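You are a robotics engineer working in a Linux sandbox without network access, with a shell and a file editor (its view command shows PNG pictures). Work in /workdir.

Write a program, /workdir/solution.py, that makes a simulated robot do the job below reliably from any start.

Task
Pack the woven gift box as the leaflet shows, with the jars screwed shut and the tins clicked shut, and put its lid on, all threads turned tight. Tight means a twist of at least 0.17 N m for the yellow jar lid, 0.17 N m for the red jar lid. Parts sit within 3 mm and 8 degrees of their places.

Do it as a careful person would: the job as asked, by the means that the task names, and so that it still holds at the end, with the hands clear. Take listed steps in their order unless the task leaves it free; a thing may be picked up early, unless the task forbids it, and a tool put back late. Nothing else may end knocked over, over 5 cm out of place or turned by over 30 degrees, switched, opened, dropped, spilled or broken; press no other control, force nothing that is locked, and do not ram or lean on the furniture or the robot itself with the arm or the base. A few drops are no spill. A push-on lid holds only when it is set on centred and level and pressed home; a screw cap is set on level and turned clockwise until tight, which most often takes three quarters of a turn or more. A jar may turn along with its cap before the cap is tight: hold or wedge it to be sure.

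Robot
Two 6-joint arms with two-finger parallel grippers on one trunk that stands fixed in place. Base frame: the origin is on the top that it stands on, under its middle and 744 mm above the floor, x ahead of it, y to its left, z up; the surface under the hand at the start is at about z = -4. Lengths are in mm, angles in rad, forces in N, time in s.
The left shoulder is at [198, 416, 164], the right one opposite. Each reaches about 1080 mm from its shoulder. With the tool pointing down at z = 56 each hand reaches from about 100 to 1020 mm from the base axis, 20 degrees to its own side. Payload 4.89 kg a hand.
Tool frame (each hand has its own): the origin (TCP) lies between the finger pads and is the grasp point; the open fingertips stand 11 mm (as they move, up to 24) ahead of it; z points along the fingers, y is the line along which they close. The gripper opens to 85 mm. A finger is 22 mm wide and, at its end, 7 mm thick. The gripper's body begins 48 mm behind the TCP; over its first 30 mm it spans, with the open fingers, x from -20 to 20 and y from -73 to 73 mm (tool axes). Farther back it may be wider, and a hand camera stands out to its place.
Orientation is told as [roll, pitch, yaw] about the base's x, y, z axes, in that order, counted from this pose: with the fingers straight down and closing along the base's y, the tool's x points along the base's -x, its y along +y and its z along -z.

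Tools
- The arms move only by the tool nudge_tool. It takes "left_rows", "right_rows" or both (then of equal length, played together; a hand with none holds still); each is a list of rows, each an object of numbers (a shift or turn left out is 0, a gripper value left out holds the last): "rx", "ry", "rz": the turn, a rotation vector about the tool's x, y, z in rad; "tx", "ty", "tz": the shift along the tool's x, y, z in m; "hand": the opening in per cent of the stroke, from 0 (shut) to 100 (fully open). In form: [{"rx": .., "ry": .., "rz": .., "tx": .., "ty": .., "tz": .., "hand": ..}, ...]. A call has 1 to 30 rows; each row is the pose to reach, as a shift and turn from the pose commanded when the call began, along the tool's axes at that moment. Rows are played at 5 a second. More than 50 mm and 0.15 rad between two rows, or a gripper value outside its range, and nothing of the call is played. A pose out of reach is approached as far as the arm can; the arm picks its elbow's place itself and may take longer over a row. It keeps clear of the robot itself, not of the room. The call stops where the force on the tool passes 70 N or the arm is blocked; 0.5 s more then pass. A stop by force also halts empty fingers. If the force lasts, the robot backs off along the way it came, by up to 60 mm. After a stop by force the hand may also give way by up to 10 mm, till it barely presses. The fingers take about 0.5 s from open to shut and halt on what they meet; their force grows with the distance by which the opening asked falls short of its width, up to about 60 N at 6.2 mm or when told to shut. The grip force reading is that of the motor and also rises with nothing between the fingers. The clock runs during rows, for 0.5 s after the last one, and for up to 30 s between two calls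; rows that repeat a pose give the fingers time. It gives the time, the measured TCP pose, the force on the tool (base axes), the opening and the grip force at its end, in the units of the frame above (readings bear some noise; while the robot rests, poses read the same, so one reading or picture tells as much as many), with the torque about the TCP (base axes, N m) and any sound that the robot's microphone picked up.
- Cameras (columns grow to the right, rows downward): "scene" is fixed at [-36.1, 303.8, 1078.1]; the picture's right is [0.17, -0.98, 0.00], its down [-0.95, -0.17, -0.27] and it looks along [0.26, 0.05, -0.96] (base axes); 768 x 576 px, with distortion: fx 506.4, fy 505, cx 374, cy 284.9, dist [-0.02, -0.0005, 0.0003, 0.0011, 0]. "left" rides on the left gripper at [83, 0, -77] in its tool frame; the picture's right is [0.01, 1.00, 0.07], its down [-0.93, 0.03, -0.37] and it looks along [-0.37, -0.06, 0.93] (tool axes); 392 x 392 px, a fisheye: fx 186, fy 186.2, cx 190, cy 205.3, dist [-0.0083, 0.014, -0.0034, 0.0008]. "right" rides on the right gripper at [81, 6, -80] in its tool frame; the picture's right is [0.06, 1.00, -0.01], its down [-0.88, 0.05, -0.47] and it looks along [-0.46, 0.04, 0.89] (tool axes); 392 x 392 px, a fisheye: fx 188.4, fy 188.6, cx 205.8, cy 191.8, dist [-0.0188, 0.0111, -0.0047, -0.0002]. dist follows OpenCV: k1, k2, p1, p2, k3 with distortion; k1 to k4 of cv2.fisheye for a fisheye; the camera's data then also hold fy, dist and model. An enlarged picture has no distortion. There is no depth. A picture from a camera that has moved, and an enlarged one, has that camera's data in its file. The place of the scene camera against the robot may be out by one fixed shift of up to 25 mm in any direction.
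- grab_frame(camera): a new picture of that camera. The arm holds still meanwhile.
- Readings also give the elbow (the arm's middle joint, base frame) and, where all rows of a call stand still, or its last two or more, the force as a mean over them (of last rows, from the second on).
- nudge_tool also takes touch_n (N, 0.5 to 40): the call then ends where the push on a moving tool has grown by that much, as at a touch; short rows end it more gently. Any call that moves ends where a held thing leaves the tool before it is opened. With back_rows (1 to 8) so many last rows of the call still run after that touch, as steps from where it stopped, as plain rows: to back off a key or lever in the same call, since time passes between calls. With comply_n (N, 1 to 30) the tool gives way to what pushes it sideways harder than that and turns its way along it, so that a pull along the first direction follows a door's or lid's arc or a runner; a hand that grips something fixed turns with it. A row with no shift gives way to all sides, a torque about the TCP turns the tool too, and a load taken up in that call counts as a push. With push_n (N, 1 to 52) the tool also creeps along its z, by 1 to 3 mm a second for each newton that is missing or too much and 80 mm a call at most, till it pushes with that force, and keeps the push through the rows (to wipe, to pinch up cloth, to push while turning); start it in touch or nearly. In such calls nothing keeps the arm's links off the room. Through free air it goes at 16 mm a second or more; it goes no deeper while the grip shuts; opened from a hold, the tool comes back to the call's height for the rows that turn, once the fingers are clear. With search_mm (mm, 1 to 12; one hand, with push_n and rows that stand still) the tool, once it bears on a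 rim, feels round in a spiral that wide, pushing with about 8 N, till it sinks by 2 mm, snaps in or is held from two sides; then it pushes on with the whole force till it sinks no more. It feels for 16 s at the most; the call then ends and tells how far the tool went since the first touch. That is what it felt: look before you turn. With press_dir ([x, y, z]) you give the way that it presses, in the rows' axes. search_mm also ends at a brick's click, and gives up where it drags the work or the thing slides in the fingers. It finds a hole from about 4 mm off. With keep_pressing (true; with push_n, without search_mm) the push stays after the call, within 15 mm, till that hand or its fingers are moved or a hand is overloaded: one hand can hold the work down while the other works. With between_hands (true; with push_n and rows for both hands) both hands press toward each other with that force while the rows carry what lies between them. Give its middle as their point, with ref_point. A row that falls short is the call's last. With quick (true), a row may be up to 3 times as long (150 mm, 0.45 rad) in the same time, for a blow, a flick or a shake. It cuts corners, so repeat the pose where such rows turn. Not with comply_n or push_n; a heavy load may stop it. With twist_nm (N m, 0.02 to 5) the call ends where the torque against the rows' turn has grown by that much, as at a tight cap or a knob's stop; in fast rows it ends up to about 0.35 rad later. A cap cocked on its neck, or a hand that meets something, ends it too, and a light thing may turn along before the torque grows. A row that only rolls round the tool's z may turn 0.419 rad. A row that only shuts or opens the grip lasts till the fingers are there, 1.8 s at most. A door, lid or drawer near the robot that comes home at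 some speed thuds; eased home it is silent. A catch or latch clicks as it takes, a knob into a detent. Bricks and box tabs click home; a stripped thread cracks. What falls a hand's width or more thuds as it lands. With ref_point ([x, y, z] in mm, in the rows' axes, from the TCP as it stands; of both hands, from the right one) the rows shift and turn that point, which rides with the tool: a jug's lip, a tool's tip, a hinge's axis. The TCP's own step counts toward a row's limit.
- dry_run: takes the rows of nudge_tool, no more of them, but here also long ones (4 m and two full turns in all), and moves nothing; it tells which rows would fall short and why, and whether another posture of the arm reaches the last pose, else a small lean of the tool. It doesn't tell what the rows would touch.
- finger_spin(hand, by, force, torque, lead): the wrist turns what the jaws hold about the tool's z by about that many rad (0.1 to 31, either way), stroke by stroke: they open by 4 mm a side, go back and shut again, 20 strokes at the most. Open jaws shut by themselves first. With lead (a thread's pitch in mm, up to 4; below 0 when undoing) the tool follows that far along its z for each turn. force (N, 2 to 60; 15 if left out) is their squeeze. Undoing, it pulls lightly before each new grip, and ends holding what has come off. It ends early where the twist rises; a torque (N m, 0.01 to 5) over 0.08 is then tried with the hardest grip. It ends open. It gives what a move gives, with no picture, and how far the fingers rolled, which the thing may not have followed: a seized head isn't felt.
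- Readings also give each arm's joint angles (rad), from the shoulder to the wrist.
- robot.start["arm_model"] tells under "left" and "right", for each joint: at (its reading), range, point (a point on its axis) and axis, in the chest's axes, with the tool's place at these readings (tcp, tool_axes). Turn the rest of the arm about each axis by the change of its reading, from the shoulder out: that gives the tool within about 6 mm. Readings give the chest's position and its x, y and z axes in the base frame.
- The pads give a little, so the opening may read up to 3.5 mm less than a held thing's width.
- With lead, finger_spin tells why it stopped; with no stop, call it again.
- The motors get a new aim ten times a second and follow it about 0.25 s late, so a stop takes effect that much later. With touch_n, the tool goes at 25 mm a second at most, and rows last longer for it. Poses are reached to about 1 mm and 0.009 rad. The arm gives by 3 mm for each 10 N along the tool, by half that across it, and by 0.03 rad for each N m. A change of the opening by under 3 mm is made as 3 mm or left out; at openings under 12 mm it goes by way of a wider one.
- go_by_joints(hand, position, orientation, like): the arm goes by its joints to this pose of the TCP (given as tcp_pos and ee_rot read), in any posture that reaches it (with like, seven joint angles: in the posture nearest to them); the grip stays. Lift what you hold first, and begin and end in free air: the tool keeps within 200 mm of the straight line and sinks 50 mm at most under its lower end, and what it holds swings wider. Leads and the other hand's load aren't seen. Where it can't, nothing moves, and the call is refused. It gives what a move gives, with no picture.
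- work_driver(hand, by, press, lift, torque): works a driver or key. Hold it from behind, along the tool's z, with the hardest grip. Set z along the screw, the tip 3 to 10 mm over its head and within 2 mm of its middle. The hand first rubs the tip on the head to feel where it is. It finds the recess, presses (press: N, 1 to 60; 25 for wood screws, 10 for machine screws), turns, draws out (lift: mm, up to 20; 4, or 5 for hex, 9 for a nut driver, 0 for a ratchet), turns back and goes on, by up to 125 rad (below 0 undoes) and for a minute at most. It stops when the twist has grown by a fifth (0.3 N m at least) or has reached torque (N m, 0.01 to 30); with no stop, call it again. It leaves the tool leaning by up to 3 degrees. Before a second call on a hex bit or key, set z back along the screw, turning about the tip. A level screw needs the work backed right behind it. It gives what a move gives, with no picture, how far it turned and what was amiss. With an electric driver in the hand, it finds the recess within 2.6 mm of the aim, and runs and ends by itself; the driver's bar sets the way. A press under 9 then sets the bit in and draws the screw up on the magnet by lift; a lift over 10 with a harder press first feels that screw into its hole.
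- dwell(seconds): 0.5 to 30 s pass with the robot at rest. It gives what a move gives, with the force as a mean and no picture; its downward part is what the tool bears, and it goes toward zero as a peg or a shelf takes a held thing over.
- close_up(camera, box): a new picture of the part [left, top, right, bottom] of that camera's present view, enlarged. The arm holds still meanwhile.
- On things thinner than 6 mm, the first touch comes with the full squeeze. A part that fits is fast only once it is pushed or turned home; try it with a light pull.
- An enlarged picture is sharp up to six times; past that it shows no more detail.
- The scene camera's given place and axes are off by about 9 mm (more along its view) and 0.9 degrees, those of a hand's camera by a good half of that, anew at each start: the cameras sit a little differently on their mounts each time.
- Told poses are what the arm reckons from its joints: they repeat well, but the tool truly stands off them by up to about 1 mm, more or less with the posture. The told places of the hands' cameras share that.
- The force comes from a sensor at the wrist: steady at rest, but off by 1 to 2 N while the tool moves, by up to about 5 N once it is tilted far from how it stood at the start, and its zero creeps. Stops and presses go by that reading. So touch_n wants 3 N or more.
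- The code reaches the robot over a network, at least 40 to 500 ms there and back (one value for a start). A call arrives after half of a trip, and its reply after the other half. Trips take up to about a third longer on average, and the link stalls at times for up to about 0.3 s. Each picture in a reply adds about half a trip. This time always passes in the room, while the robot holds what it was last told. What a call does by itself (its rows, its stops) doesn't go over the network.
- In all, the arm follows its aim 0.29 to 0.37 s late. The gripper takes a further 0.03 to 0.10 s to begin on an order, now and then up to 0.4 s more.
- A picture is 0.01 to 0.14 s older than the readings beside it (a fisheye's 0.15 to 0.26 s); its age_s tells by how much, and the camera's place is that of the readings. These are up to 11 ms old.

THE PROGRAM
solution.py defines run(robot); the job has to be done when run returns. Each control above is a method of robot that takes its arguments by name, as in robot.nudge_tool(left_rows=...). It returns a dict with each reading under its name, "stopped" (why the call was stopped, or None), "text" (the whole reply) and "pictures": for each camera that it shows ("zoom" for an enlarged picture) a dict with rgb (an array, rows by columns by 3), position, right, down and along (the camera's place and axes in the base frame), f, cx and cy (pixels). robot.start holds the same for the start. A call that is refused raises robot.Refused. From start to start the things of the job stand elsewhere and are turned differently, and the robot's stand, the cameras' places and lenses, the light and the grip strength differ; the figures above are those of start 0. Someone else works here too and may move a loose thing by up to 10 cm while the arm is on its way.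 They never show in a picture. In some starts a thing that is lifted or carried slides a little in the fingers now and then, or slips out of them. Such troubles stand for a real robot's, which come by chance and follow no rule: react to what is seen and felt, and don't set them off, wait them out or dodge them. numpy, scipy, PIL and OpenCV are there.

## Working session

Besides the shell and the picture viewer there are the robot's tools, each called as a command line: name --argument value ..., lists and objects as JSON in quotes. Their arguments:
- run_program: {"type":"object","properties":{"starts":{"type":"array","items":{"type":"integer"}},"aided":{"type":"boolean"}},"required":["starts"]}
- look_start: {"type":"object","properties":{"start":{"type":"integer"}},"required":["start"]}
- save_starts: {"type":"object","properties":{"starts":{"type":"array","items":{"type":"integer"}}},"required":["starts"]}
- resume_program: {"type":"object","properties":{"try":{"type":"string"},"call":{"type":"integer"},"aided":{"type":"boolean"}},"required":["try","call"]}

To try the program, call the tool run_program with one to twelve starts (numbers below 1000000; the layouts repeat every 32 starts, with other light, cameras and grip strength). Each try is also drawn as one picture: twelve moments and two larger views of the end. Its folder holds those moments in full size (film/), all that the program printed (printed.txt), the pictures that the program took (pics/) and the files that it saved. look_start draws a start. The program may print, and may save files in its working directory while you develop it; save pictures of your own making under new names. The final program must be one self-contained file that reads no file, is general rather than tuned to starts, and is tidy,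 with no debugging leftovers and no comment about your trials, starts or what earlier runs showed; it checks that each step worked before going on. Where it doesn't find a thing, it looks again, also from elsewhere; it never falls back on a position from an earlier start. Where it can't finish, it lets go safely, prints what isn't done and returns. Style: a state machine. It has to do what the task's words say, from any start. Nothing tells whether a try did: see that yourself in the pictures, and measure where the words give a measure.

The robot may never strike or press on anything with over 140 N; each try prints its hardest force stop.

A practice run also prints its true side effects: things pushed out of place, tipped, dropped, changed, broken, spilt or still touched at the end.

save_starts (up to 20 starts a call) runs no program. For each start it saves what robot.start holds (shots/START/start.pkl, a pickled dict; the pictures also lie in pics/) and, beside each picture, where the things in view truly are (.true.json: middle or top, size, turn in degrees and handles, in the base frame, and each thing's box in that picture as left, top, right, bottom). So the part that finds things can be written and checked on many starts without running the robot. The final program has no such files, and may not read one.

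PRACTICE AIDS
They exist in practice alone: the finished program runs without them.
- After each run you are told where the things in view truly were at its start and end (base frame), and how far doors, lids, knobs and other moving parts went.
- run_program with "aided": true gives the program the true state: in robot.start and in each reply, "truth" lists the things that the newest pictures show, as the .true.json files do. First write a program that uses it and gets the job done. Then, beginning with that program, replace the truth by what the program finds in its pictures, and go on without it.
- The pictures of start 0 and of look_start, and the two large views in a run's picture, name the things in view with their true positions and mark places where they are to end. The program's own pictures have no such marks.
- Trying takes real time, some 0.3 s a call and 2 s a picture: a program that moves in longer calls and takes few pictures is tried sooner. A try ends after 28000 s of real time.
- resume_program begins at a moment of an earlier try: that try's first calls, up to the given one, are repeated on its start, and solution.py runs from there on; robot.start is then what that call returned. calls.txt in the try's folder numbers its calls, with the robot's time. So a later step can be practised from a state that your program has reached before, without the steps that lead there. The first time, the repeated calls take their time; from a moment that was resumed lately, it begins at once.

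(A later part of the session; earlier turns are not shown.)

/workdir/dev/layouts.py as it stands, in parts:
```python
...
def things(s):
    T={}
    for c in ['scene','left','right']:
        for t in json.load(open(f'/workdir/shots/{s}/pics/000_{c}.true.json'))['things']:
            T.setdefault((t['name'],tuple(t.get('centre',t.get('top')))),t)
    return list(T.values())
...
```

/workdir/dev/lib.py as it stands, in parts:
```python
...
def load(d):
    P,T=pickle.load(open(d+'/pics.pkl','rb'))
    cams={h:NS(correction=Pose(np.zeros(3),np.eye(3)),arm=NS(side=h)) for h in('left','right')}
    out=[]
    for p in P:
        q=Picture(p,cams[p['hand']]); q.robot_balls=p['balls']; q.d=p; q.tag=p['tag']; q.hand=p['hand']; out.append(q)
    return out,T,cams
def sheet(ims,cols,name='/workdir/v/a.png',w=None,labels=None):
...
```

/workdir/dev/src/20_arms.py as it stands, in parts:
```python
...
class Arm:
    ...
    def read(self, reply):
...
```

```bash
cd /workdir && cat dev/src/30_camera.py dev/src/40_edges.py dev/lib.py dev/exp/e4.py dev/layouts.py
```

```text
# ---------------------------------------------------------------- cameras

class Picture:
    """A picture of a hand's camera, with its lens and its place."""

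    def __init__(self, data, camera):
        self.rgb = np.asarray(data["rgb"])
        self.camera = camera
        self.focal = np.array([data["f"], data.get("fy", data["f"])])
        self.centre = np.array([data["cx"], data["cy"]]) - 0.4
        self.fisheye = np.asarray(data["dist"]) if data.get("model") == "fisheye" else None
        axes = np.array([data["right"], data["down"], data["along"]]).T
        self.told = Pose(np.array(data["position"], float), Rotation.from_matrix(axes).as_matrix())
        self.robot_balls = np.zeros((0, 4))

    @property
    def pose(self):
        fix = self.camera.correction
        return Pose(self.told.to_base(fix.pos), self.told.rot @ fix.rot)

    def bent(self, angle):
        return angle * np.polyval(np.r_[self.fisheye[::-1], 1], angle ** 2)

    def project_local(self, local):
        if self.fisheye is None:
            flat = local[..., :2] / np.maximum(local[..., 2:], 1e-3)
        else:
            angle = np.minimum(np.arctan2(norm(local[..., :2]), local[..., 2]), 1.5)
            flat = unit(local[..., :2]) * self.bent(angle)[..., None]
        return flat * self.focal + self.centre

    def project(self, points):
        return self.project_local(self.pose.to_local(points))

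    def directions(self, pixels):
        """The rays through pixels, in the camera's axes."""
        flat = (pixels - self.centre) / self.focal
        if self.fisheye is None:
            return unit(np.concatenate([flat, np.ones_like(flat[..., :1])], -1))
        angles = np.linspace(0, 1.5, 300)
        angle = np.interp(norm(flat), self.bent(angles), angles)[..., None]
        return np.concatenate([unit(flat) * np.sin(angle), np.cos(angle)], -1)

    @cached_property
    def free(self):
        """The pixels that show the room, not the robot, what it holds or the lens's rim."""
        height, width = self.rgb.shape[:2]
        rays = self.directions(np.stack(np.meshgrid(np.arange(1.5, width, 4),
                                                    np.arange(1.5, height, 4)), -1))
        centres = self.pose.to_local(self.robot_balls[:, :3])
        sines = (self.robot_balls[:, 3] + 2) / norm(centres)
        outside = sines < 0.75
        hidden = (rays @ unit(centres[outside]).T > np.sqrt(1 - sines[outside] ** 2)).any(-1)
        if self.fisheye is not None:
            hidden |= rays[..., 2] < np.cos(1.02)
        return cv2.resize((~hidden).astype(np.float32), (width, height))

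    @staticmethod
    def pick(image, pixels):
        """The image's values at these pixels; zero outside it."""
        flat = np.clip(pixels, -9, 9000).reshape(-1, pixels.shape[-2], 2).astype(np.float32)
        values = cv2.remap(image, flat, None, cv2.INTER_LINEAR)
        return values.reshape(pixels.shape[:-1] + image.shape[2:])

    def shows(self, pixels):
        return self.pick(self.free, pixels) > 0.99


class Camera:
    """The camera on one hand, and the error of its told place."""

    def __init__(self, rig, arm):
        self.rig, self.arm = rig, arm
        self.correction = Pose(np.zeros(3), np.eye(3))
        self.lens = self.frame()
        self.mount = Pose(arm.pose.to_local(self.lens.told.pos), arm.pose.rot.T @ self.lens.told.rot)

    def picture(self, data):
        picture, other = Picture(data, self), self.rig.other(self.arm)
        picture.robot_balls = np.vstack(
            [placed_balls(np.vstack([hand_balls(arm.opening), arm.load]), *arm.pose)
             for arm in (self.arm, other)]
            + [self.arm.link_balls(self.arm.joints)[:sum(LINK_BALLS[:3])], other.link_balls(other.joints)])
        return picture

    def frame(self):
        return self.picture(self.rig.call("grab_frame", camera=self.arm.side)["pictures"][self.arm.side])

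    def zoom(self, points):
        """An enlarged picture that holds these points."""
        told = self.mount.to_local(self.arm.pose.to_local(points))
        local = self.correction.to_local(told)
        flat = local[:, :2] / np.maximum(local[:, 2:], 1.0)
        middle, half = (flat.max(0) + flat.min(0)) / 2, np.ptp(flat, axis=0).max() / 2
        corners = np.clip(middle + half * np.array([[-1, -1], [-1, 1], [1, -1], [1, 1]]), -1.6, 1.6)
        pixels = np.sort(self.lens.project_local(np.c_[corners, np.ones(4)]), axis=0)
        box = np.clip(np.r_[np.floor(pixels[1]), np.ceil(pixels[2])], 0, self.lens.rgb.shape[0])
        reply = self.rig.call("close_up", camera=self.arm.side, box=box.astype(int).tolist())
        return self.picture(reply["pictures"]["zoom"])

    def above(self, place, yaw, lean=0.0):
        """The tool's pose that brings the camera to this place."""
        pose = Pose.down(place, yaw, lean)
        return pose.shifted(-pose.rot @ self.mount.to_base(self.correction.pos))


def feature_tracks(pictures):
    """Spots seen in several pictures: for each sighting its spot, its picture and its ray."""
    sift = cv2.SIFT_create(contrastThreshold=0.015, enable_precise_upscale=True)
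    rays, looks = [], []
    for picture in pictures:
        mask = cv2.erode((picture.free > 0.99).astype(np.uint8), np.ones((9, 9), np.uint8))
        spots, look = sift.detectAndCompute(cv2.cvtColor(picture.rgb, cv2.COLOR_RGB2GRAY), mask)
        rays.append(picture.directions(np.array([s.pt for s in spots]).reshape(-1, 2)))
        looks.append(look)
    first = np.cumsum([0] + [len(r) for r in rays])
    pairs = [np.zeros((0, 2), int)]
    for i, j in itertools.combinations(range(len(pictures)), 2):
        baseline = pictures[j].told.pos - pictures[i].told.pos
        if min(len(rays[i]), len(rays[j])) < 3 or norm(baseline) < 20:
            continue
        matches = np.array([(a.queryIdx, a.trainIdx)
                            for a, b in cv2.BFMatcher().knnMatch(looks[i], looks[j], k=2)
                            if a.distance < 0.75 * b.distance], int).reshape(-1, 2)
        a = rays[i][matches[:, 0]] @ pictures[i].told.rot.T
        b = rays[j][matches[:, 1]] @ pictures[j].told.rot.T
        across = np.cross(a, b)
        depth = (np.cross(baseline, b) * across).sum(-1) / (norm(across) ** 2 + 1e-12)
        height = pictures[i].told.pos[2] + depth * a[:, 2]
        meet = (np.abs(unit(across) @ baseline) < 30) & (depth > 140) & (depth < 900) & (height > -90)
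        pairs.append(matches[meet] + [first[i], first[j]])
    pairs = np.vstack(pairs)
    graph = coo_matrix((np.ones(len(pairs)), pairs.T), shape=(first[-1], first[-1]))
    return (connected_components(graph, directed=False)[1],
            np.repeat(np.arange(len(pictures)), np.diff(first)), np.vstack(rays))


def calibrate(camera, pictures):
    """Finds how the camera truly sits on the hand, so that rays to the same spots meet."""
    spots, views, rays = feature_tracks(pictures)
    places, axes = stacked([p.told for p in pictures])
    kept, error = np.ones(len(spots), bool), np.zeros(6)

    def misses(guess):
        origins = (places + axes @ guess[:3])[views[kept]]
        lines = np.einsum("nij,nj->ni", (axes @ turn(guess[3:] / 1000))[views[kept]], rays[kept])
        across = np.eye(3) - lines[:, :, None] * lines[:, None, :]
        sums, pulls = np.zeros((index.max() + 1, 3, 3)), np.zeros((index.max() + 1, 3, 1))
        np.add.at(sums, index, across)
        np.add.at(pulls, index, across @ origins[..., None])
        points = np.linalg.solve(sums + 1e-9 * np.eye(3), pulls)[..., 0]
        return np.r_[(unit(points[index] - origins) - lines).ravel(), guess * 5e-5]

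    for limit in (0.02, 0.006, 0.004, 0.003, 0.003):
        kept &= np.bincount(spots, kept)[spots] >= 2
        if kept.sum() < 120:
            raise Setback(f"the {camera.arm.side} camera saw too little to be calibrated")
        index = np.unique(spots[kept], return_inverse=True)[1]
        fit = least_squares(misses, error, loss="cauchy", f_scale=limit / 3, max_nfev=15)
        error = fit.x
        kept[np.flatnonzero(kept)[norm(fit.fun[:-6].reshape(-1, 3)) > limit]] = False
    camera.correction = Pose(error[:3], turn(error[3:] / 1000))
    return kept.sum()


# ---------------------------------------------------------------- fitting edge models

class Edges(namedtuple("Edges", "points along outward sign")):
    """Points on a thing's edges. sign: 1 brighter inside, -1 darker inside, 0 any change."""

    def __add__(self, other):
        return Edges(*(np.concatenate(pair) for pair in zip(self, other)))

    def placed(self, pose, scale):
        return Edges(pose.to_base(self.points * scale), self.along @ pose.rot.T,
                     self.outward @ pose.rot.T, self.sign)

    def only(self, chosen):
        return Edges(*(field[chosen] for field in self))


def ring(radius, z, sign=0, count=48):
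    outward = heading(np.arange(count) * 2 * np.pi / count)
    return Edges(radius * outward + z * UP, np.cross(UP, outward), outward, np.full(count, sign))


def sides(axis, offset, span, z, sign, count):
    """Two facing straight edges at plus and minus offset on a level axis."""
    outward = np.repeat([np.eye(3)[axis], -np.eye(3)[axis]], count, axis=0)
    along = np.cross(UP, outward)
    spread = np.tile(np.linspace(-span, span, count), 2)[:, None]
    return Edges(offset * outward + spread * along + z * UP, along, outward, np.full(2 * count, sign))


def rectangle(half_x, half_y, z, sign=0, count=14):
    return (sides(0, half_x, 0.88 * half_y, z, sign, count)
            + sides(1, half_y, 0.88 * half_x, z, sign, round(count * half_x / half_y)))


def shades(rgb):
    """Brightness and two colour axes, as logarithms, so that steps don't depend on the light."""
    axes = np.array([[1, 1, 1], [2.4, -2.4, 0], [1.2, 1.2, -2.4]], np.float32) / 3
    return np.log(rgb.astype(np.float32) + 20) @ axes.T


def edge_strength(steps, sign):
    """How well changes of shade, taken outward across an edge, suit its sign."""
    return np.where(sign == 0, norm(steps), np.maximum(-sign * steps[..., 0], 0))


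def in_picture(picture, edges):
    """The edges' pixels, their outward normals there, and the pixels to a millimetre."""
    pixels = picture.project(edges.points)
    along = unit(picture.project(edges.points + 0.1 * edges.along) - pixels)
    normals = along[:, ::-1] * [1, -1]
    outward = picture.project(edges.points + 0.1 * edges.outward) - pixels
    normals *= np.sign((normals * outward).sum(-1, keepdims=True))
    local = picture.pose.to_local(edges.points.mean(0))
    return pixels, normals, picture.focal[0] / (local[2] if picture.fisheye is None else norm(local))


def search_edges(pictures, edges, pose, scale, shifts, spins, blur=0.6):
    """Of all these shifts and turns of a pose, the one at which the edges show best."""
    scores = np.zeros((len(spins), len(shifts)))
    for picture in pictures:
        width = max(1.0, blur * in_picture(picture, edges.placed(pose, scale))[2])
        image = cv2.GaussianBlur(shades(picture.rgb), (0, 0), width)
        for i, spin in enumerate(spins):
            placed = edges.placed(Pose(pose.pos, turn(spin) @ pose.rot), scale)
            across = width * in_picture(picture, placed)[1]
            pixels = picture.project(placed.points + shifts[:, None])
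            strength = edge_strength(picture.pick(image, pixels + across)
                                     - picture.pick(image, pixels - across), edges.sign)
            shown = picture.shows(pixels + across) & picture.shows(pixels - across)
            scores[i] += np.where(shown, strength / (strength + 0.15), 0.15).mean(1)
    spin, shift = np.unravel_index(scores.argmax(), scores.shape)
    return Pose(pose.pos + shifts[shift], turn(spins[spin]) @ pose.rot)


def lattice(first, second, step):
    """Shifts that span plus and minus two vectors."""
    a, b = (np.linspace(-1, 1, 2 * int(np.ceil(norm(v) / step)) + 1)[:, None] * v for v in (first, second))
    return (a[:, None] + b).reshape(-1, 3)


def nearest_edges(picture, placed, reach):
    """Looks across each model edge for the picture's: its pixel, normal, and whether shown and found."""
    pixels, normals, density = in_picture(picture, placed)
    image = cv2.GaussianBlur(shades(picture.rgb), (0, 0), 0.8)
    span = max(reach * density, 2.0)
    offsets = np.arange(-np.ceil(span) - 1.5, np.ceil(span) + 1.75, 0.5)
    line = pixels[:, None] + offsets[:, None] * normals[:, None]
    sideways = (normals[:, ::-1] * [1, -1])[:, None]
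    profile = np.mean([picture.pick(image, line + k * sideways) for k in (-1.5, 0, 1.5)], 0)
    strength = edge_strength(profile[:, 4:] - profile[:, :-4], placed.sign[:, None])
    before, middle, after = strength[:, :-2], strength[:, 1:-1], strength[:, 2:]
    offsets = offsets[3:-3]
    rating = middle * (middle >= before) * (middle >= after) * np.exp(-(offsets / span) ** 2)
    best = np.arange(len(pixels)), rating.argmax(1)
    bow = np.minimum(before[best] - 2 * middle[best] + after[best], -1e-6)
    offset = offsets[best[1]] + np.clip(0.25 * (before[best] - after[best]) / bow, -0.5, 0.5)
    shown = picture.shows(line).all(1)
    return pixels + offset[:, None] * normals, normals / density, shown, shown & (rating[best] > 0.025)


Fit = namedtuple("Fit", "pose scale support shown")


def fit_edges(pictures, edges, pose, scale, freedoms, reaches=(1.5, 0.8, 0.6), slack=0.3):
    """Settles a model onto the pictures' edges.

    Each row of freedoms is a likely change: a shift, a turn and a change of scale.
    """
    freedoms = np.asarray(freedoms, float)
    amounts = np.zeros(len(freedoms))

    def changed(amounts):
        change = amounts @ freedoms
        return Pose(pose.pos + change[:3], turn(change[3:6]) @ pose.rot), scale + change[6]

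    def misses(amounts):
        points = edges.placed(*changed(amounts)).points
        parts = [((picture.project(points) - pixels) * normals).sum(-1)[found]
                 for picture, (pixels, normals, _, found) in zip(pictures, matches)]
        return np.concatenate(parts + [0.5 * slack * amounts])

    for reach in reaches:
        matches = [nearest_edges(picture, edges.placed(*changed(amounts)), reach) for picture in pictures]
        result = least_squares(misses, amounts, loss="cauchy", f_scale=slack * reach / reaches[-1],
                               max_nfev=12)
        amounts = result.x
    shown = sum(match[2].sum() for match in matches)
    close = (np.abs(result.fun[:-len(amounts)]) < 1.5 * slack).sum()
    return Fit(*changed(amounts), close / max(shown, 1), shown / (len(pictures) * len(edges.sign)))


def freedoms(shift=(0, 0, 0), spin=(0, 0, 0), scale=0.0, axes=np.eye(3)):
    """Rows for fit_edges: likely shifts along and turns about the given axes."""
    rows = np.zeros((7, 7))
    rows[:3, :3], rows[3:6, 3:6], rows[6, 6] = (axes * shift).T, (axes * spin).T, scale
    return rows[rows.any(1)]


import glob,pickle,sys,json,time
sys.path.insert(0,'/workdir/dev')
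for _f in sorted(glob.glob('/workdir/dev/src/*.py')): exec(compile(open(_f).read(),_f,'exec'))
np.set_printoptions(linewidth=200,suppress=True,precision=2)
class NS:
    def __init__(s,**k): s.__dict__.update(k)
def load(d):
    P,T=pickle.load(open(d+'/pics.pkl','rb'))
    cams={h:NS(correction=Pose(np.zeros(3),np.eye(3)),arm=NS(side=h)) for h in('left','right')}
    out=[]
    for p in P:
        q=Picture(p,cams[p['hand']]); q.robot_balls=p['balls']; q.d=p; q.tag=p['tag']; q.hand=p['hand']; out.append(q)
    return out,T,cams
def sheet(ims,cols,name='/workdir/v/a.png',w=None,labels=None):
    o=[]
    for i,im in enumerate(ims):
        im=np.clip(im,0,255).astype('uint8')
        if im.ndim==2: im=np.dstack([im]*3)
        if w: im=cv2.resize(im,(w,int(w*im.shape[0]/im.shape[1])),interpolation=cv2.INTER_AREA if w<im.shape[1] else cv2.INTER_CUBIC)
        im=np.ascontiguousarray(im[:,:,::-1])
        if labels: cv2.putText(im,str(labels[i]),(3,12),0,.42,(0,255,255),1)
        o.append(im)
    H=max(i.shape[0] for i in o);W=max(i.shape[1] for i in o)
    o=[np.pad(i,((0,H-i.shape[0]),(0,W-i.shape[1]),(0,0))) for i in o]
    while len(o)%cols: o.append(o[0]*0)
    cv2.imwrite(name,np.vstack([np.hstack(o[i:i+cols]) for i in range(0,len(o),cols)]))
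def corr(c): return np.r_[c.correction.pos,turn_vector(c.correction.rot)*1000]
def draw(p,placed,im=None,k=1,col=(0,255,0)):
    im=cv2.resize(p.rgb,None,fx=k,fy=k,interpolation=cv2.INTER_CUBIC) if im is None else im
    for uv in (p.project(placed.points)+.5)*k-.5: cv2.circle(im,tuple(np.round(np.clip(uv,-99,9999)*16).astype(int).tolist()),12,col,-1,cv2.LINE_AA,4)
    return im
def tpose(t): return Pose(at_height(t['centre'],t['foot_top_z'][0]),turn(UP*np.radians(t['yaw'])))
def tscale(T):
    d={t['name']:t for t in T}; return (d['woven gift box']['size'][0]+d['woven lid']['size'][0]+d['long divider']['size'][0])/(188.2+189.2+166)
import sys,pickle,time
SURVEY={'left':[(430,520,0.3,0,300),(400,760,1.5,0,260),(180,800,3.0,0.2,260),(430,560,3.0,0.25,250),(400,330,2.0,0,230),(440,300,0.2,0,230),(400,100,-1.2,0.25,200),(200,130,-2.8,0,260),(330,60,0,0.3,260)],
 'right':[(470,-200,0.0,0,260),(370,-300,-1.6,0.2,260),(230,-130,3.1,0,250),(400,-100,1.6,0.25,210),(330,60,0,0.3,260),(380,260,1.5,0,230),(170,190,2.4,0.15,250),(300,60,3.1,-0.2,200)]}
def rec(P,p,tag,arm,**k):
    P.append(dict(rgb=p.rgb,f=p.focal[0],fy=p.focal[1],cx=p.centre[0],cy=p.centre[1],model='fisheye' if p.fisheye is not None else None,dist=p.fisheye,position=p.told.pos,right=p.told.rot[:,0],down=p.told.rot[:,1],along=p.told.rot[:,2],balls=p.robot_balls,tag=tag,hand=arm.side,tcp=tuple(arm.pose),q=arm.joints,**k))
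def run(robot):
    sys.stdout=open('log.txt','w',buffering=1); t0=time.time()
    rig=Rig(robot); P=[]; T=robot.start['truth']
    rig.obstacles={'table':Block.standing([0,0,0],0,3000,3000,100),'wall':Block.standing([1600,0,0],0,1000,3000,900)}
    cams={a.side:Camera(rig,a) for a in rig.arms}
    sq=np.array([[-1,-1,0],[-1,1,0],[1,-1,0],[1,1,0]])
    for arm in rig.arms: rig.unfold(arm)
    for arm in rig.arms[::-1]:
        cam=cams[arm.side]
        for x,y,yaw,lean,z in SURVEY[arm.side]:
            g=Pose.down([x,y,z],yaw,lean)
            try: rig.travel(arm,g,200,rest=3)
            except Setback as e: print(e); continue
            print(arm.side,x,y,np.round(arm.pose.pos-g.pos,1),np.round(turn_vector(arm.pose.rot@g.rot.T),4),arm.aim_samples,round(time.time()-t0))
            rec(P,cam.frame(),'survey',arm)
            c=arm.pose.to_base(cam.mount.to_base(sq*[.5,.5,0]+[0,-.2,1]))
            rec(P,cam.zoom(arm.pose.to_base(cam.mount.to_base((sq*[.5,.5,0]+[0,-.2,1])*300))),'szoom',arm)
        for h in (.12,.3,.9): rec(P,cam.zoom(arm.pose.to_base(cam.mount.to_base((sq*[h,h,0]+[0,.1,1])*300))),'conv',arm)
        rec(P,cam.frame(),'conv',arm)
    del rig.obstacles['wall']
    for arm in rig.arms:
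        cam=cams[arm.side]
        for t in sorted(T,key=lambda t:-t['centre'][1]):
            if t.get('done') or t['name'] in('rhizome','leaflet','slotted holder','pouch','brass collar'): continue
            top=at_height(t['centre'],t['foot_top_z'][1]); big=t['size'][0]>100
            C=[cam.above(at_height(top,270 if big else 225),y) for y in np.arange(0,6.28,.3)]
            g=np.minimum(rig.own_gaps(arm,C),20)-[abs(wrap(c.yaw-arm.pose.yaw)) for c in C]
            if g.max()<10: continue
            c=C[g.argmax()]
            if rig.best_park(arm,[c])[1]<15: continue
            try: rig.travel(arm,c,140,rest=3)
            except Setback as e: print(t['name'],e); continue
            t['done']=1
            rec(P,cam.zoom(top+(sq*[t['size'][0]/2+12,t['size'][1]/2+12,0])@turn(UP*(np.radians(t['yaw']) if big else c.yaw)).T),t['name'],arm,truth=t)
    pickle.dump((P,T),open('pics.pkl','wb')); print(time.time()-t0)
import json,pickle,numpy as np,cv2
def things(s):
    T={}
    for c in ['scene','left','right']:
        for t in json.load(open(f'/workdir/shots/{s}/pics/000_{c}.true.json'))['things']:
            T.setdefault((t['name'],tuple(t.get('centre',t.get('top')))),t)
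    return list(T.values())
if __name__=='__main__':
    from collections import Counter
    C=Counter()
    ims=[]
    for s in range(32):
        T=things(s)
        im=np.full((190,380,3),255,np.uint8)
        P=lambda x,y:(int((950-y)/4),int((700-x)/4))
        for b in (420,-420):
            cv2.circle(im,P(60,b),75//4,(150,150,150),-1); cv2.circle(im,P(60,b),850//4,(200,200,200),1);cv2.circle(im,P(60,b),250//4,(200,200,200),1)
        cv2.circle(im,P(0,0),50//4,(0,0,0),-1)
        for t in T:
            C[t['name']]+=1
            n=t['name']
            col=(0,200,230) if 'yellow' in n else (0,0,255) if 'red' in n else (0,160,0) if 'green' in n else (255,0,0) if 'blue' in n else (160,0,160) if 'purple' in n else (100,100,100) if 'white' in n else (30,100,160) if 'woven' in n or 'divid' in n else (0,0,0)
            if 'size' not in t: print(s,t); continue
            c=t['centre'];sz=t['size'];a=np.radians(t['yaw'])
            if 'jar' in n or 'tin' in n: cv2.circle(im,P(*c[:2]),int(sz[0]/8),col,1 if 'lid' in n else -1)
            else:
                pts=[P(c[0]+i*sz[0]/2*np.cos(a)-j*sz[1]/2*np.sin(a),c[1]+i*sz[0]/2*np.sin(a)+j*sz[1]/2*np.cos(a)) for i,j in((1,1),(1,-1),(-1,-1),(-1,1))]
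                cv2.polylines(im,[np.array(pts)],True,col,1)
                if n=='woven lid': cv2.circle(im,P(*c[:2]),3,col,-1)
            if t['tilt']>1 and n!='rhizome': print(s,t)
        cv2.putText(im,str(s),(5,15),0,0.5,(0,0,0),1); cv2.rectangle(im,(0,0),(379,189),(0,0,0),1)
        ims.append(im)
    print(C)
    cv2.imwrite('v/a.png',np.vstack([np.hstack(ims[i:i+4]) for i in range(0,32,4)]))
```

```bash
cd /workdir && python3 dev/layouts.py && python3 -c "
import sys; sys.path.insert(0,'dev')
from layouts import things
for t in things(21): print(t)
"; ls runs/008_start3 runs/007_start21
```

```text
12 {'name': 'pouch', 'centre': [144.0, 939.0, 10.0], 'corners': [[86.0, 981.0, -9.0], [87.0, 896.0, -9.0], [202.0, 897.0, -9.0], [201.0, 982.0, 15.0]], 'top_z': 39.0, 'box': [176, -41, 255, 5]}
Counter({'short divider': 64, 'woven gift box': 32, 'woven lid': 32, 'long divider': 32, 'yellow turmeric jar': 32, 'red ginger jar': 32, 'green fingerroot tin': 32, 'blue galangal tin': 32, 'purple tea carton': 32, 'white tea carton': 32, 'yellow jar lid': 32, 'red jar lid': 32, 'green tin lid': 32, 'blue tin lid': 32, 'leaflet': 24, 'rhizome': 4, 'slotted holder': 2, 'pouch': 1, 'brass collar': 1})
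{'name': 'woven gift box', 'centre': [271.0, 20.0, 18.0], 'size': [202.0, 140.0, 54.0], 'yaw': -90.0, 'tilt': 0, 'foot_top_z': [-8.0, 45.0], 'box': [308, 259, 463, 385]}
{'name': 'woven lid', 'centre': [377.0, -248.0, 37.0], 'size': [203.0, 142.0, 90.0], 'yaw': -97.0, 'tilt': 0, 'foot_top_z': [-8.0, 82.0], 'box': [492, 245, 658, 384]}
{'name': 'long divider', 'centre': [449.0, 5.0, 19.0], 'size': [178.0, 3.0, 45.0], 'yaw': 93.0, 'tilt': 0, 'foot_top_z': [-3.0, 42.0], 'box': [384, 206, 490, 250]}
{'name': 'short divider', 'centre': [376.0, 1.0, 19.0], 'size': [117.0, 3.0, 45.0], 'yaw': 93.0, 'tilt': 0, 'foot_top_z': [-3.0, 42.0], 'box': [387, 250, 459, 283]}
{'name': 'short divider', 'centre': [413.0, 3.0, 19.0], 'size': [117.0, 3.0, 45.0], 'yaw': 93.0, 'tilt': 0, 'foot_top_z': [-3.0, 42.0], 'box': [394, 230, 465, 264]}
{'name': 'yellow turmeric jar', 'centre': [188.0, 256.0, 30.0], 'size': [47.0, 47.0, 77.0], 'yaw': -124.0, 'tilt': 0, 'foot_top_z': [-8.0, 69.0], 'box': [204, 292, 244, 335]}
{'name': 'red ginger jar', 'centre': [273.0, 211.0, 30.0], 'size': [47.0, 47.0, 77.0], 'yaw': -102.0, 'tilt': 0, 'foot_top_z': [-8.0, 69.0], 'box': [256, 254, 293, 298]}
{'name': 'green fingerroot tin', 'centre': [112.0, -5.0, 30.0], 'size': [45.0, 45.0, 77.0], 'yaw': -86.0, 'tilt': 0, 'foot_top_z': [-8.0, 69.0], 'box': [344, 401, 378, 441]}
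{'name': 'blue galangal tin', 'centre': [115.0, 90.0, 30.0], 'size': [45.0, 45.0, 77.0], 'yaw': -57.0, 'tilt': 0, 'foot_top_z': [-8.0, 69.0], 'box': [283, 375, 320, 416]}
{'name': 'white tea carton', 'centre': [251.0, -124.0, 32.0], 'size': [43.0, 43.0, 80.0], 'yaw': -53.0, 'tilt': 0, 'foot_top_z': [-8.0, 72.0], 'box': [452, 337, 493, 387]}
{'name': 'purple tea carton', 'centre': [377.0, 233.0, 32.0], 'size': [43.0, 43.0, 80.0], 'yaw': 91.0, 'tilt': 0, 'foot_top_z': [-8.0, 72.0], 'box': [267, 189, 310, 243]}
{'name': 'yellow jar lid', 'centre': [198.0, 411.0, 0.0], 'size': [44.0, 44.0, 16.0], 'yaw': -79.0, 'tilt': 0, 'foot_top_z': [-8.0, 8.0], 'box': [131, 267, 161, 296]}
{'name': 'red jar lid', 'centre': [128.0, -83.0, 0.0], 'size': [44.0, 44.0, 16.0], 'yaw': -21.0, 'tilt': 0, 'foot_top_z': [-8.0, 8.0], 'box': [401, 418, 431, 450]}
{'name': 'green tin lid', 'centre': [429.0, 384.0, 0.0], 'size': [45.0, 45.0, 16.0], 'yaw': 46.0, 'tilt': 0, 'foot_top_z': [-8.0, 8.0], 'box': [212, 160, 240, 187]}
{'name': 'blue tin lid', 'centre': [277.0, 365.0, 0.0], 'size': [45.0, 45.0, 16.0], 'yaw': 71.0, 'tilt': 0, 'foot_top_z': [-8.0, 8.0], 'box': [179, 236, 209, 265]}
{'name': 'leaflet', 'centre': [581.0, 17.0, 126.0], 'size': [424.0, 195.0, 268.0], 'yaw': -88.0, 'tilt': 0, 'foot_top_z': [-8.0, 259.0], 'box': [320, 0, 629, 254]}
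runs/007_start21:
calls.txt
film
film.png
fix.pkl
log.txt
pics
pics.pkl
printed.txt
solution.py

runs/008_start3:
calls.txt
film
film.png
fix.pkl
log.txt
pics
pics.pkl
printed.txt
solution.py
```

View /workdir/v/a.png

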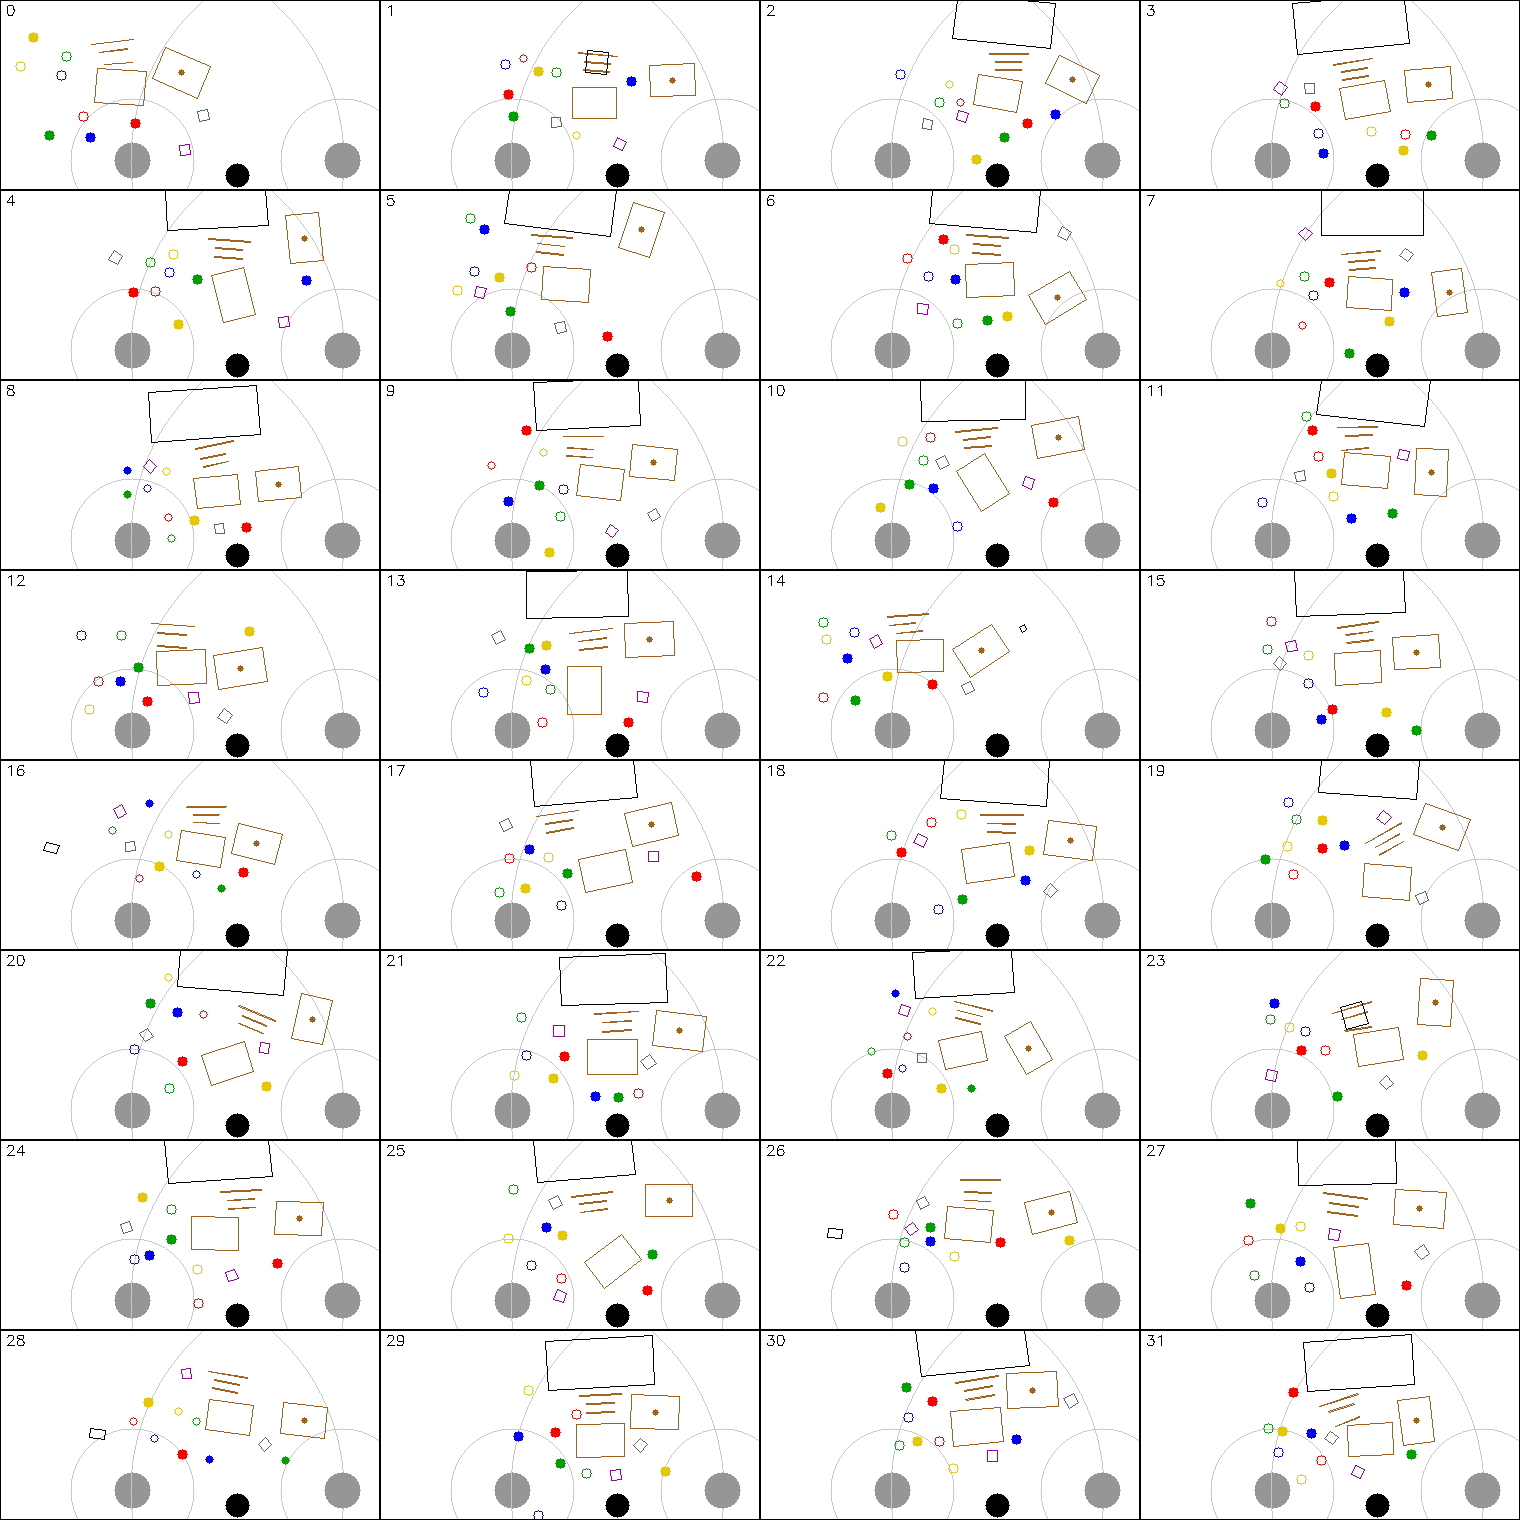

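look_start --start 13

```text
clock: 0.0
left_tcp_pos: [307.9, 737.6, 345.0]
left_ee_rot: [0.001, 0.0, -0.002]
left_contact_force: [0.0, 0.0, 0.0]
left_ft_torque: [0.0, 0.0, 0.0]
left_grip_width: 85.0
left_gripper_force: 0.0
left_joint angles: [-1.248, -0.267, 0.0, 1.805, 1.539, 1.571, -1.25]
left_elbow: [31.0, 310.9, 574.1]
right_tcp_pos: [559.9, -35.7, 318.9]
right_ee_rot: [0.0, 0.001, 0.0]
right_contact_force: [0.0, 0.0, 0.0]
right_ft_torque: [0.0, 0.0, 0.0]
right_grip_width: 85.0
right_gripper_force: 0.0
right_joint angles: [0.442, 0.297, 0.0, 1.299, 1.597, 1.571, 0.442]
right_elbow: [169.0, -361.0, 570.0]
chest position: [-0.1, -0.0, 164.0]
chest axes: [[1.0, -0.0004, 0.0], [0.0004, 1.0, 0.0], [0.0, 0.0, 1.0]]
pictures: runs/009_start13/pics/000_scene.png, runs/009_start13/pics/000_right.png, runs/009_start13/pics/000_left.png
```

```bash
cd /workdir && ls -la runs/009_start13/pics/ && python3 -c "
from PIL import Image
for c in ['scene','right']: print(Image.open(f'runs/009_start13/pics/000_{c}.png').size)"
```

```text
total 1100
drwxr-xr-x 2 agent agent   4096 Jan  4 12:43 .
drwxr-xr-x 3 agent agent   4096 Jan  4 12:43 ..
-rw-r--r-- 1 agent agent    272 Jan  1  1970 000_left.json
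-rw-r--r-- 1 agent agent 218504 Jan  1  1970 000_left.png
-rw-r--r-- 1 agent agent    273 Jan  1  1970 000_right.json
-rw-r--r-- 1 agent agent 257967 Jan  1  1970 000_right.png
-rw-r--r-- 1 agent agent    271 Jan  1  1970 000_scene.json
-rw-r--r-- 1 agent agent 625055 Jan  1  1970 000_scene.png
(768, 576)
(392, 392)
```

View /workdir/runs/009_start13/pics/000_scene.png

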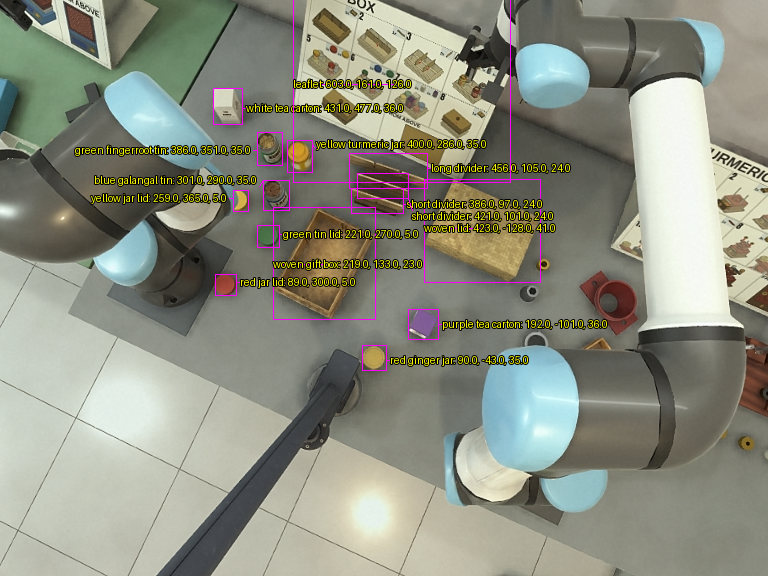

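```bash
cd /workdir && ls runs/004_start0 runs/004_start0/pics | head -50; python3 - <<'E'
exec(open('dev/lib.py').read())
ims=[];lab=[]
for s in (0,3,29):
    P,T,c=load(f'runs/008_start{s}')
    L=[t for t in T if t['name']=='leaflet']
    print(s,L,len(P))
    for i,p in enumerate(P):
        if p.tag in('survey',): ims.append(p.rgb);lab.append(f'{s} {i} {p.hand}')
sheet(ims,9,w=170,labels=lab)
E
```

```text
runs/004_start0:
calls.txt
film
film.png
pics
printed.txt
solution.py

runs/004_start0/pics:
000_left.json
000_left.png
000_right.json
000_right.png
000_scene.json
000_scene.png
001_zoom.json
001_zoom.png
002_zoom.json
002_zoom.png
003_zoom.json
003_zoom.png
004_zoom.json
004_zoom.png
005_zoom.json
005_zoom.png
006_zoom.json
006_zoom.png
007_zoom.json
007_zoom.png
0 [] 57
3 [{'name': 'leaflet', 'centre': [606.0, 106.0, 141.0], 'size': [449.0, 206.0, 283.0], 'yaw': -84.0, 'tilt': 0, 'foot_top_z': [-1.0, 282.0]}] 41
29 [{'name': 'leaflet', 'centre': [567.0, 69.0, 126.0], 'size': [428.0, 196.0, 270.0], 'yaw': -87.0, 'tilt': 0, 'foot_top_z': [-9.0, 261.0]}] 57
```

View /workdir/v/a.png

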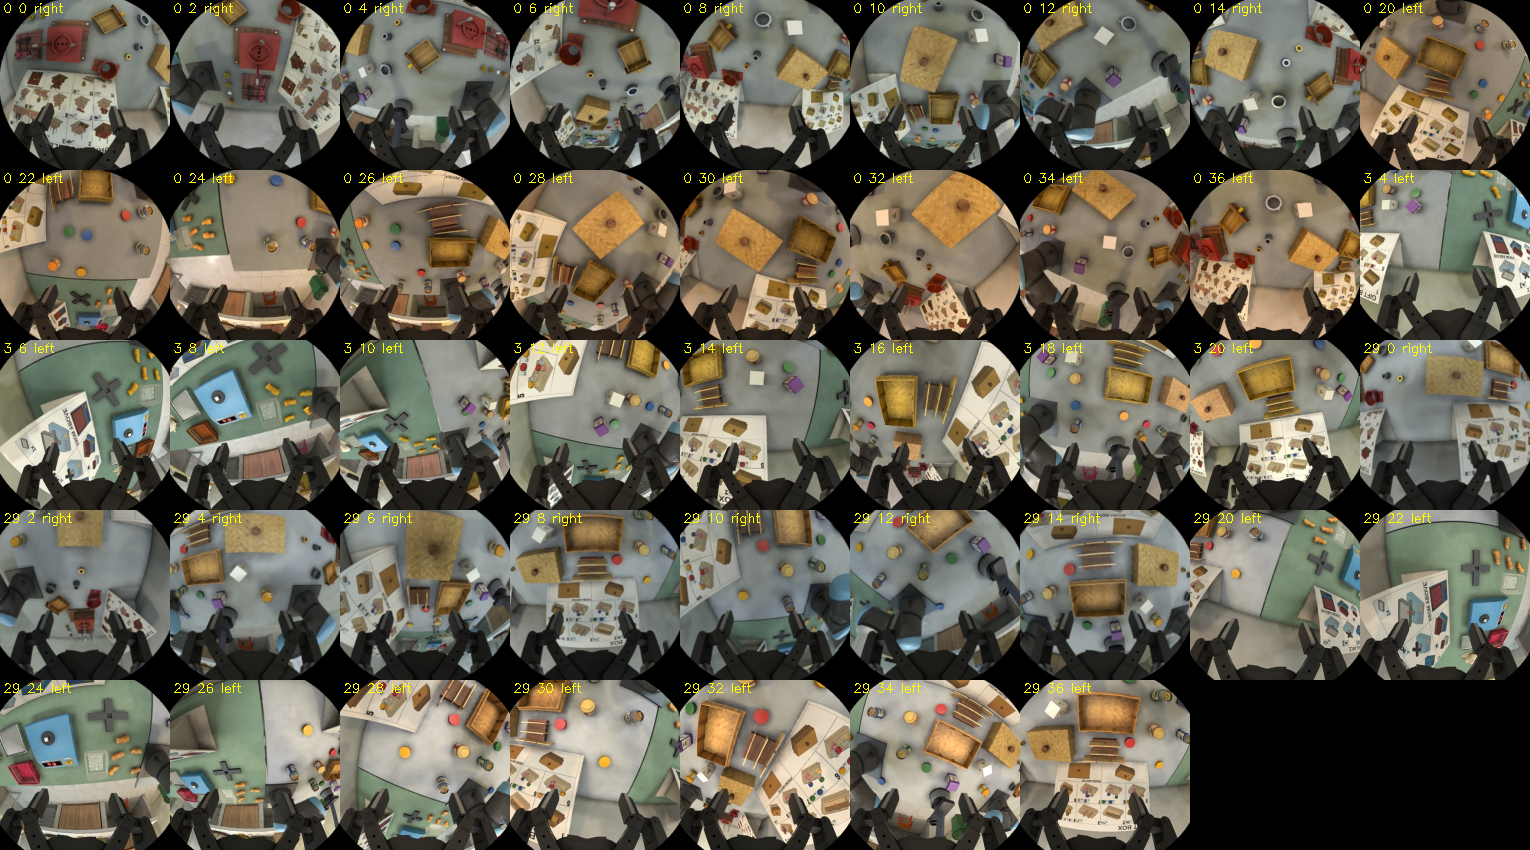

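```bash
cd /workdir && python3 - <<'E'
exec(open('dev/lib.py').read())
ims=[];lab=[]
for s,ii in ((3,(21,)),(29,(37,9)),(0,(21,))):
    P,T,c=load(f'runs/008_start{s}')
    for i in ii: ims.append(P[i].rgb[::-1,::-1]);lab.append(f'{s} {i}')
import glob
for f in sorted(glob.glob('runs/004_start0/pics/00[1-7]_zoom.png'))[:5]: ims.append(cv2.imread(f)[:,:,::-1]); lab.append(f[-12:])
sheet(ims,3,w=500,labels=lab)
E
```

```text
(no output)
```

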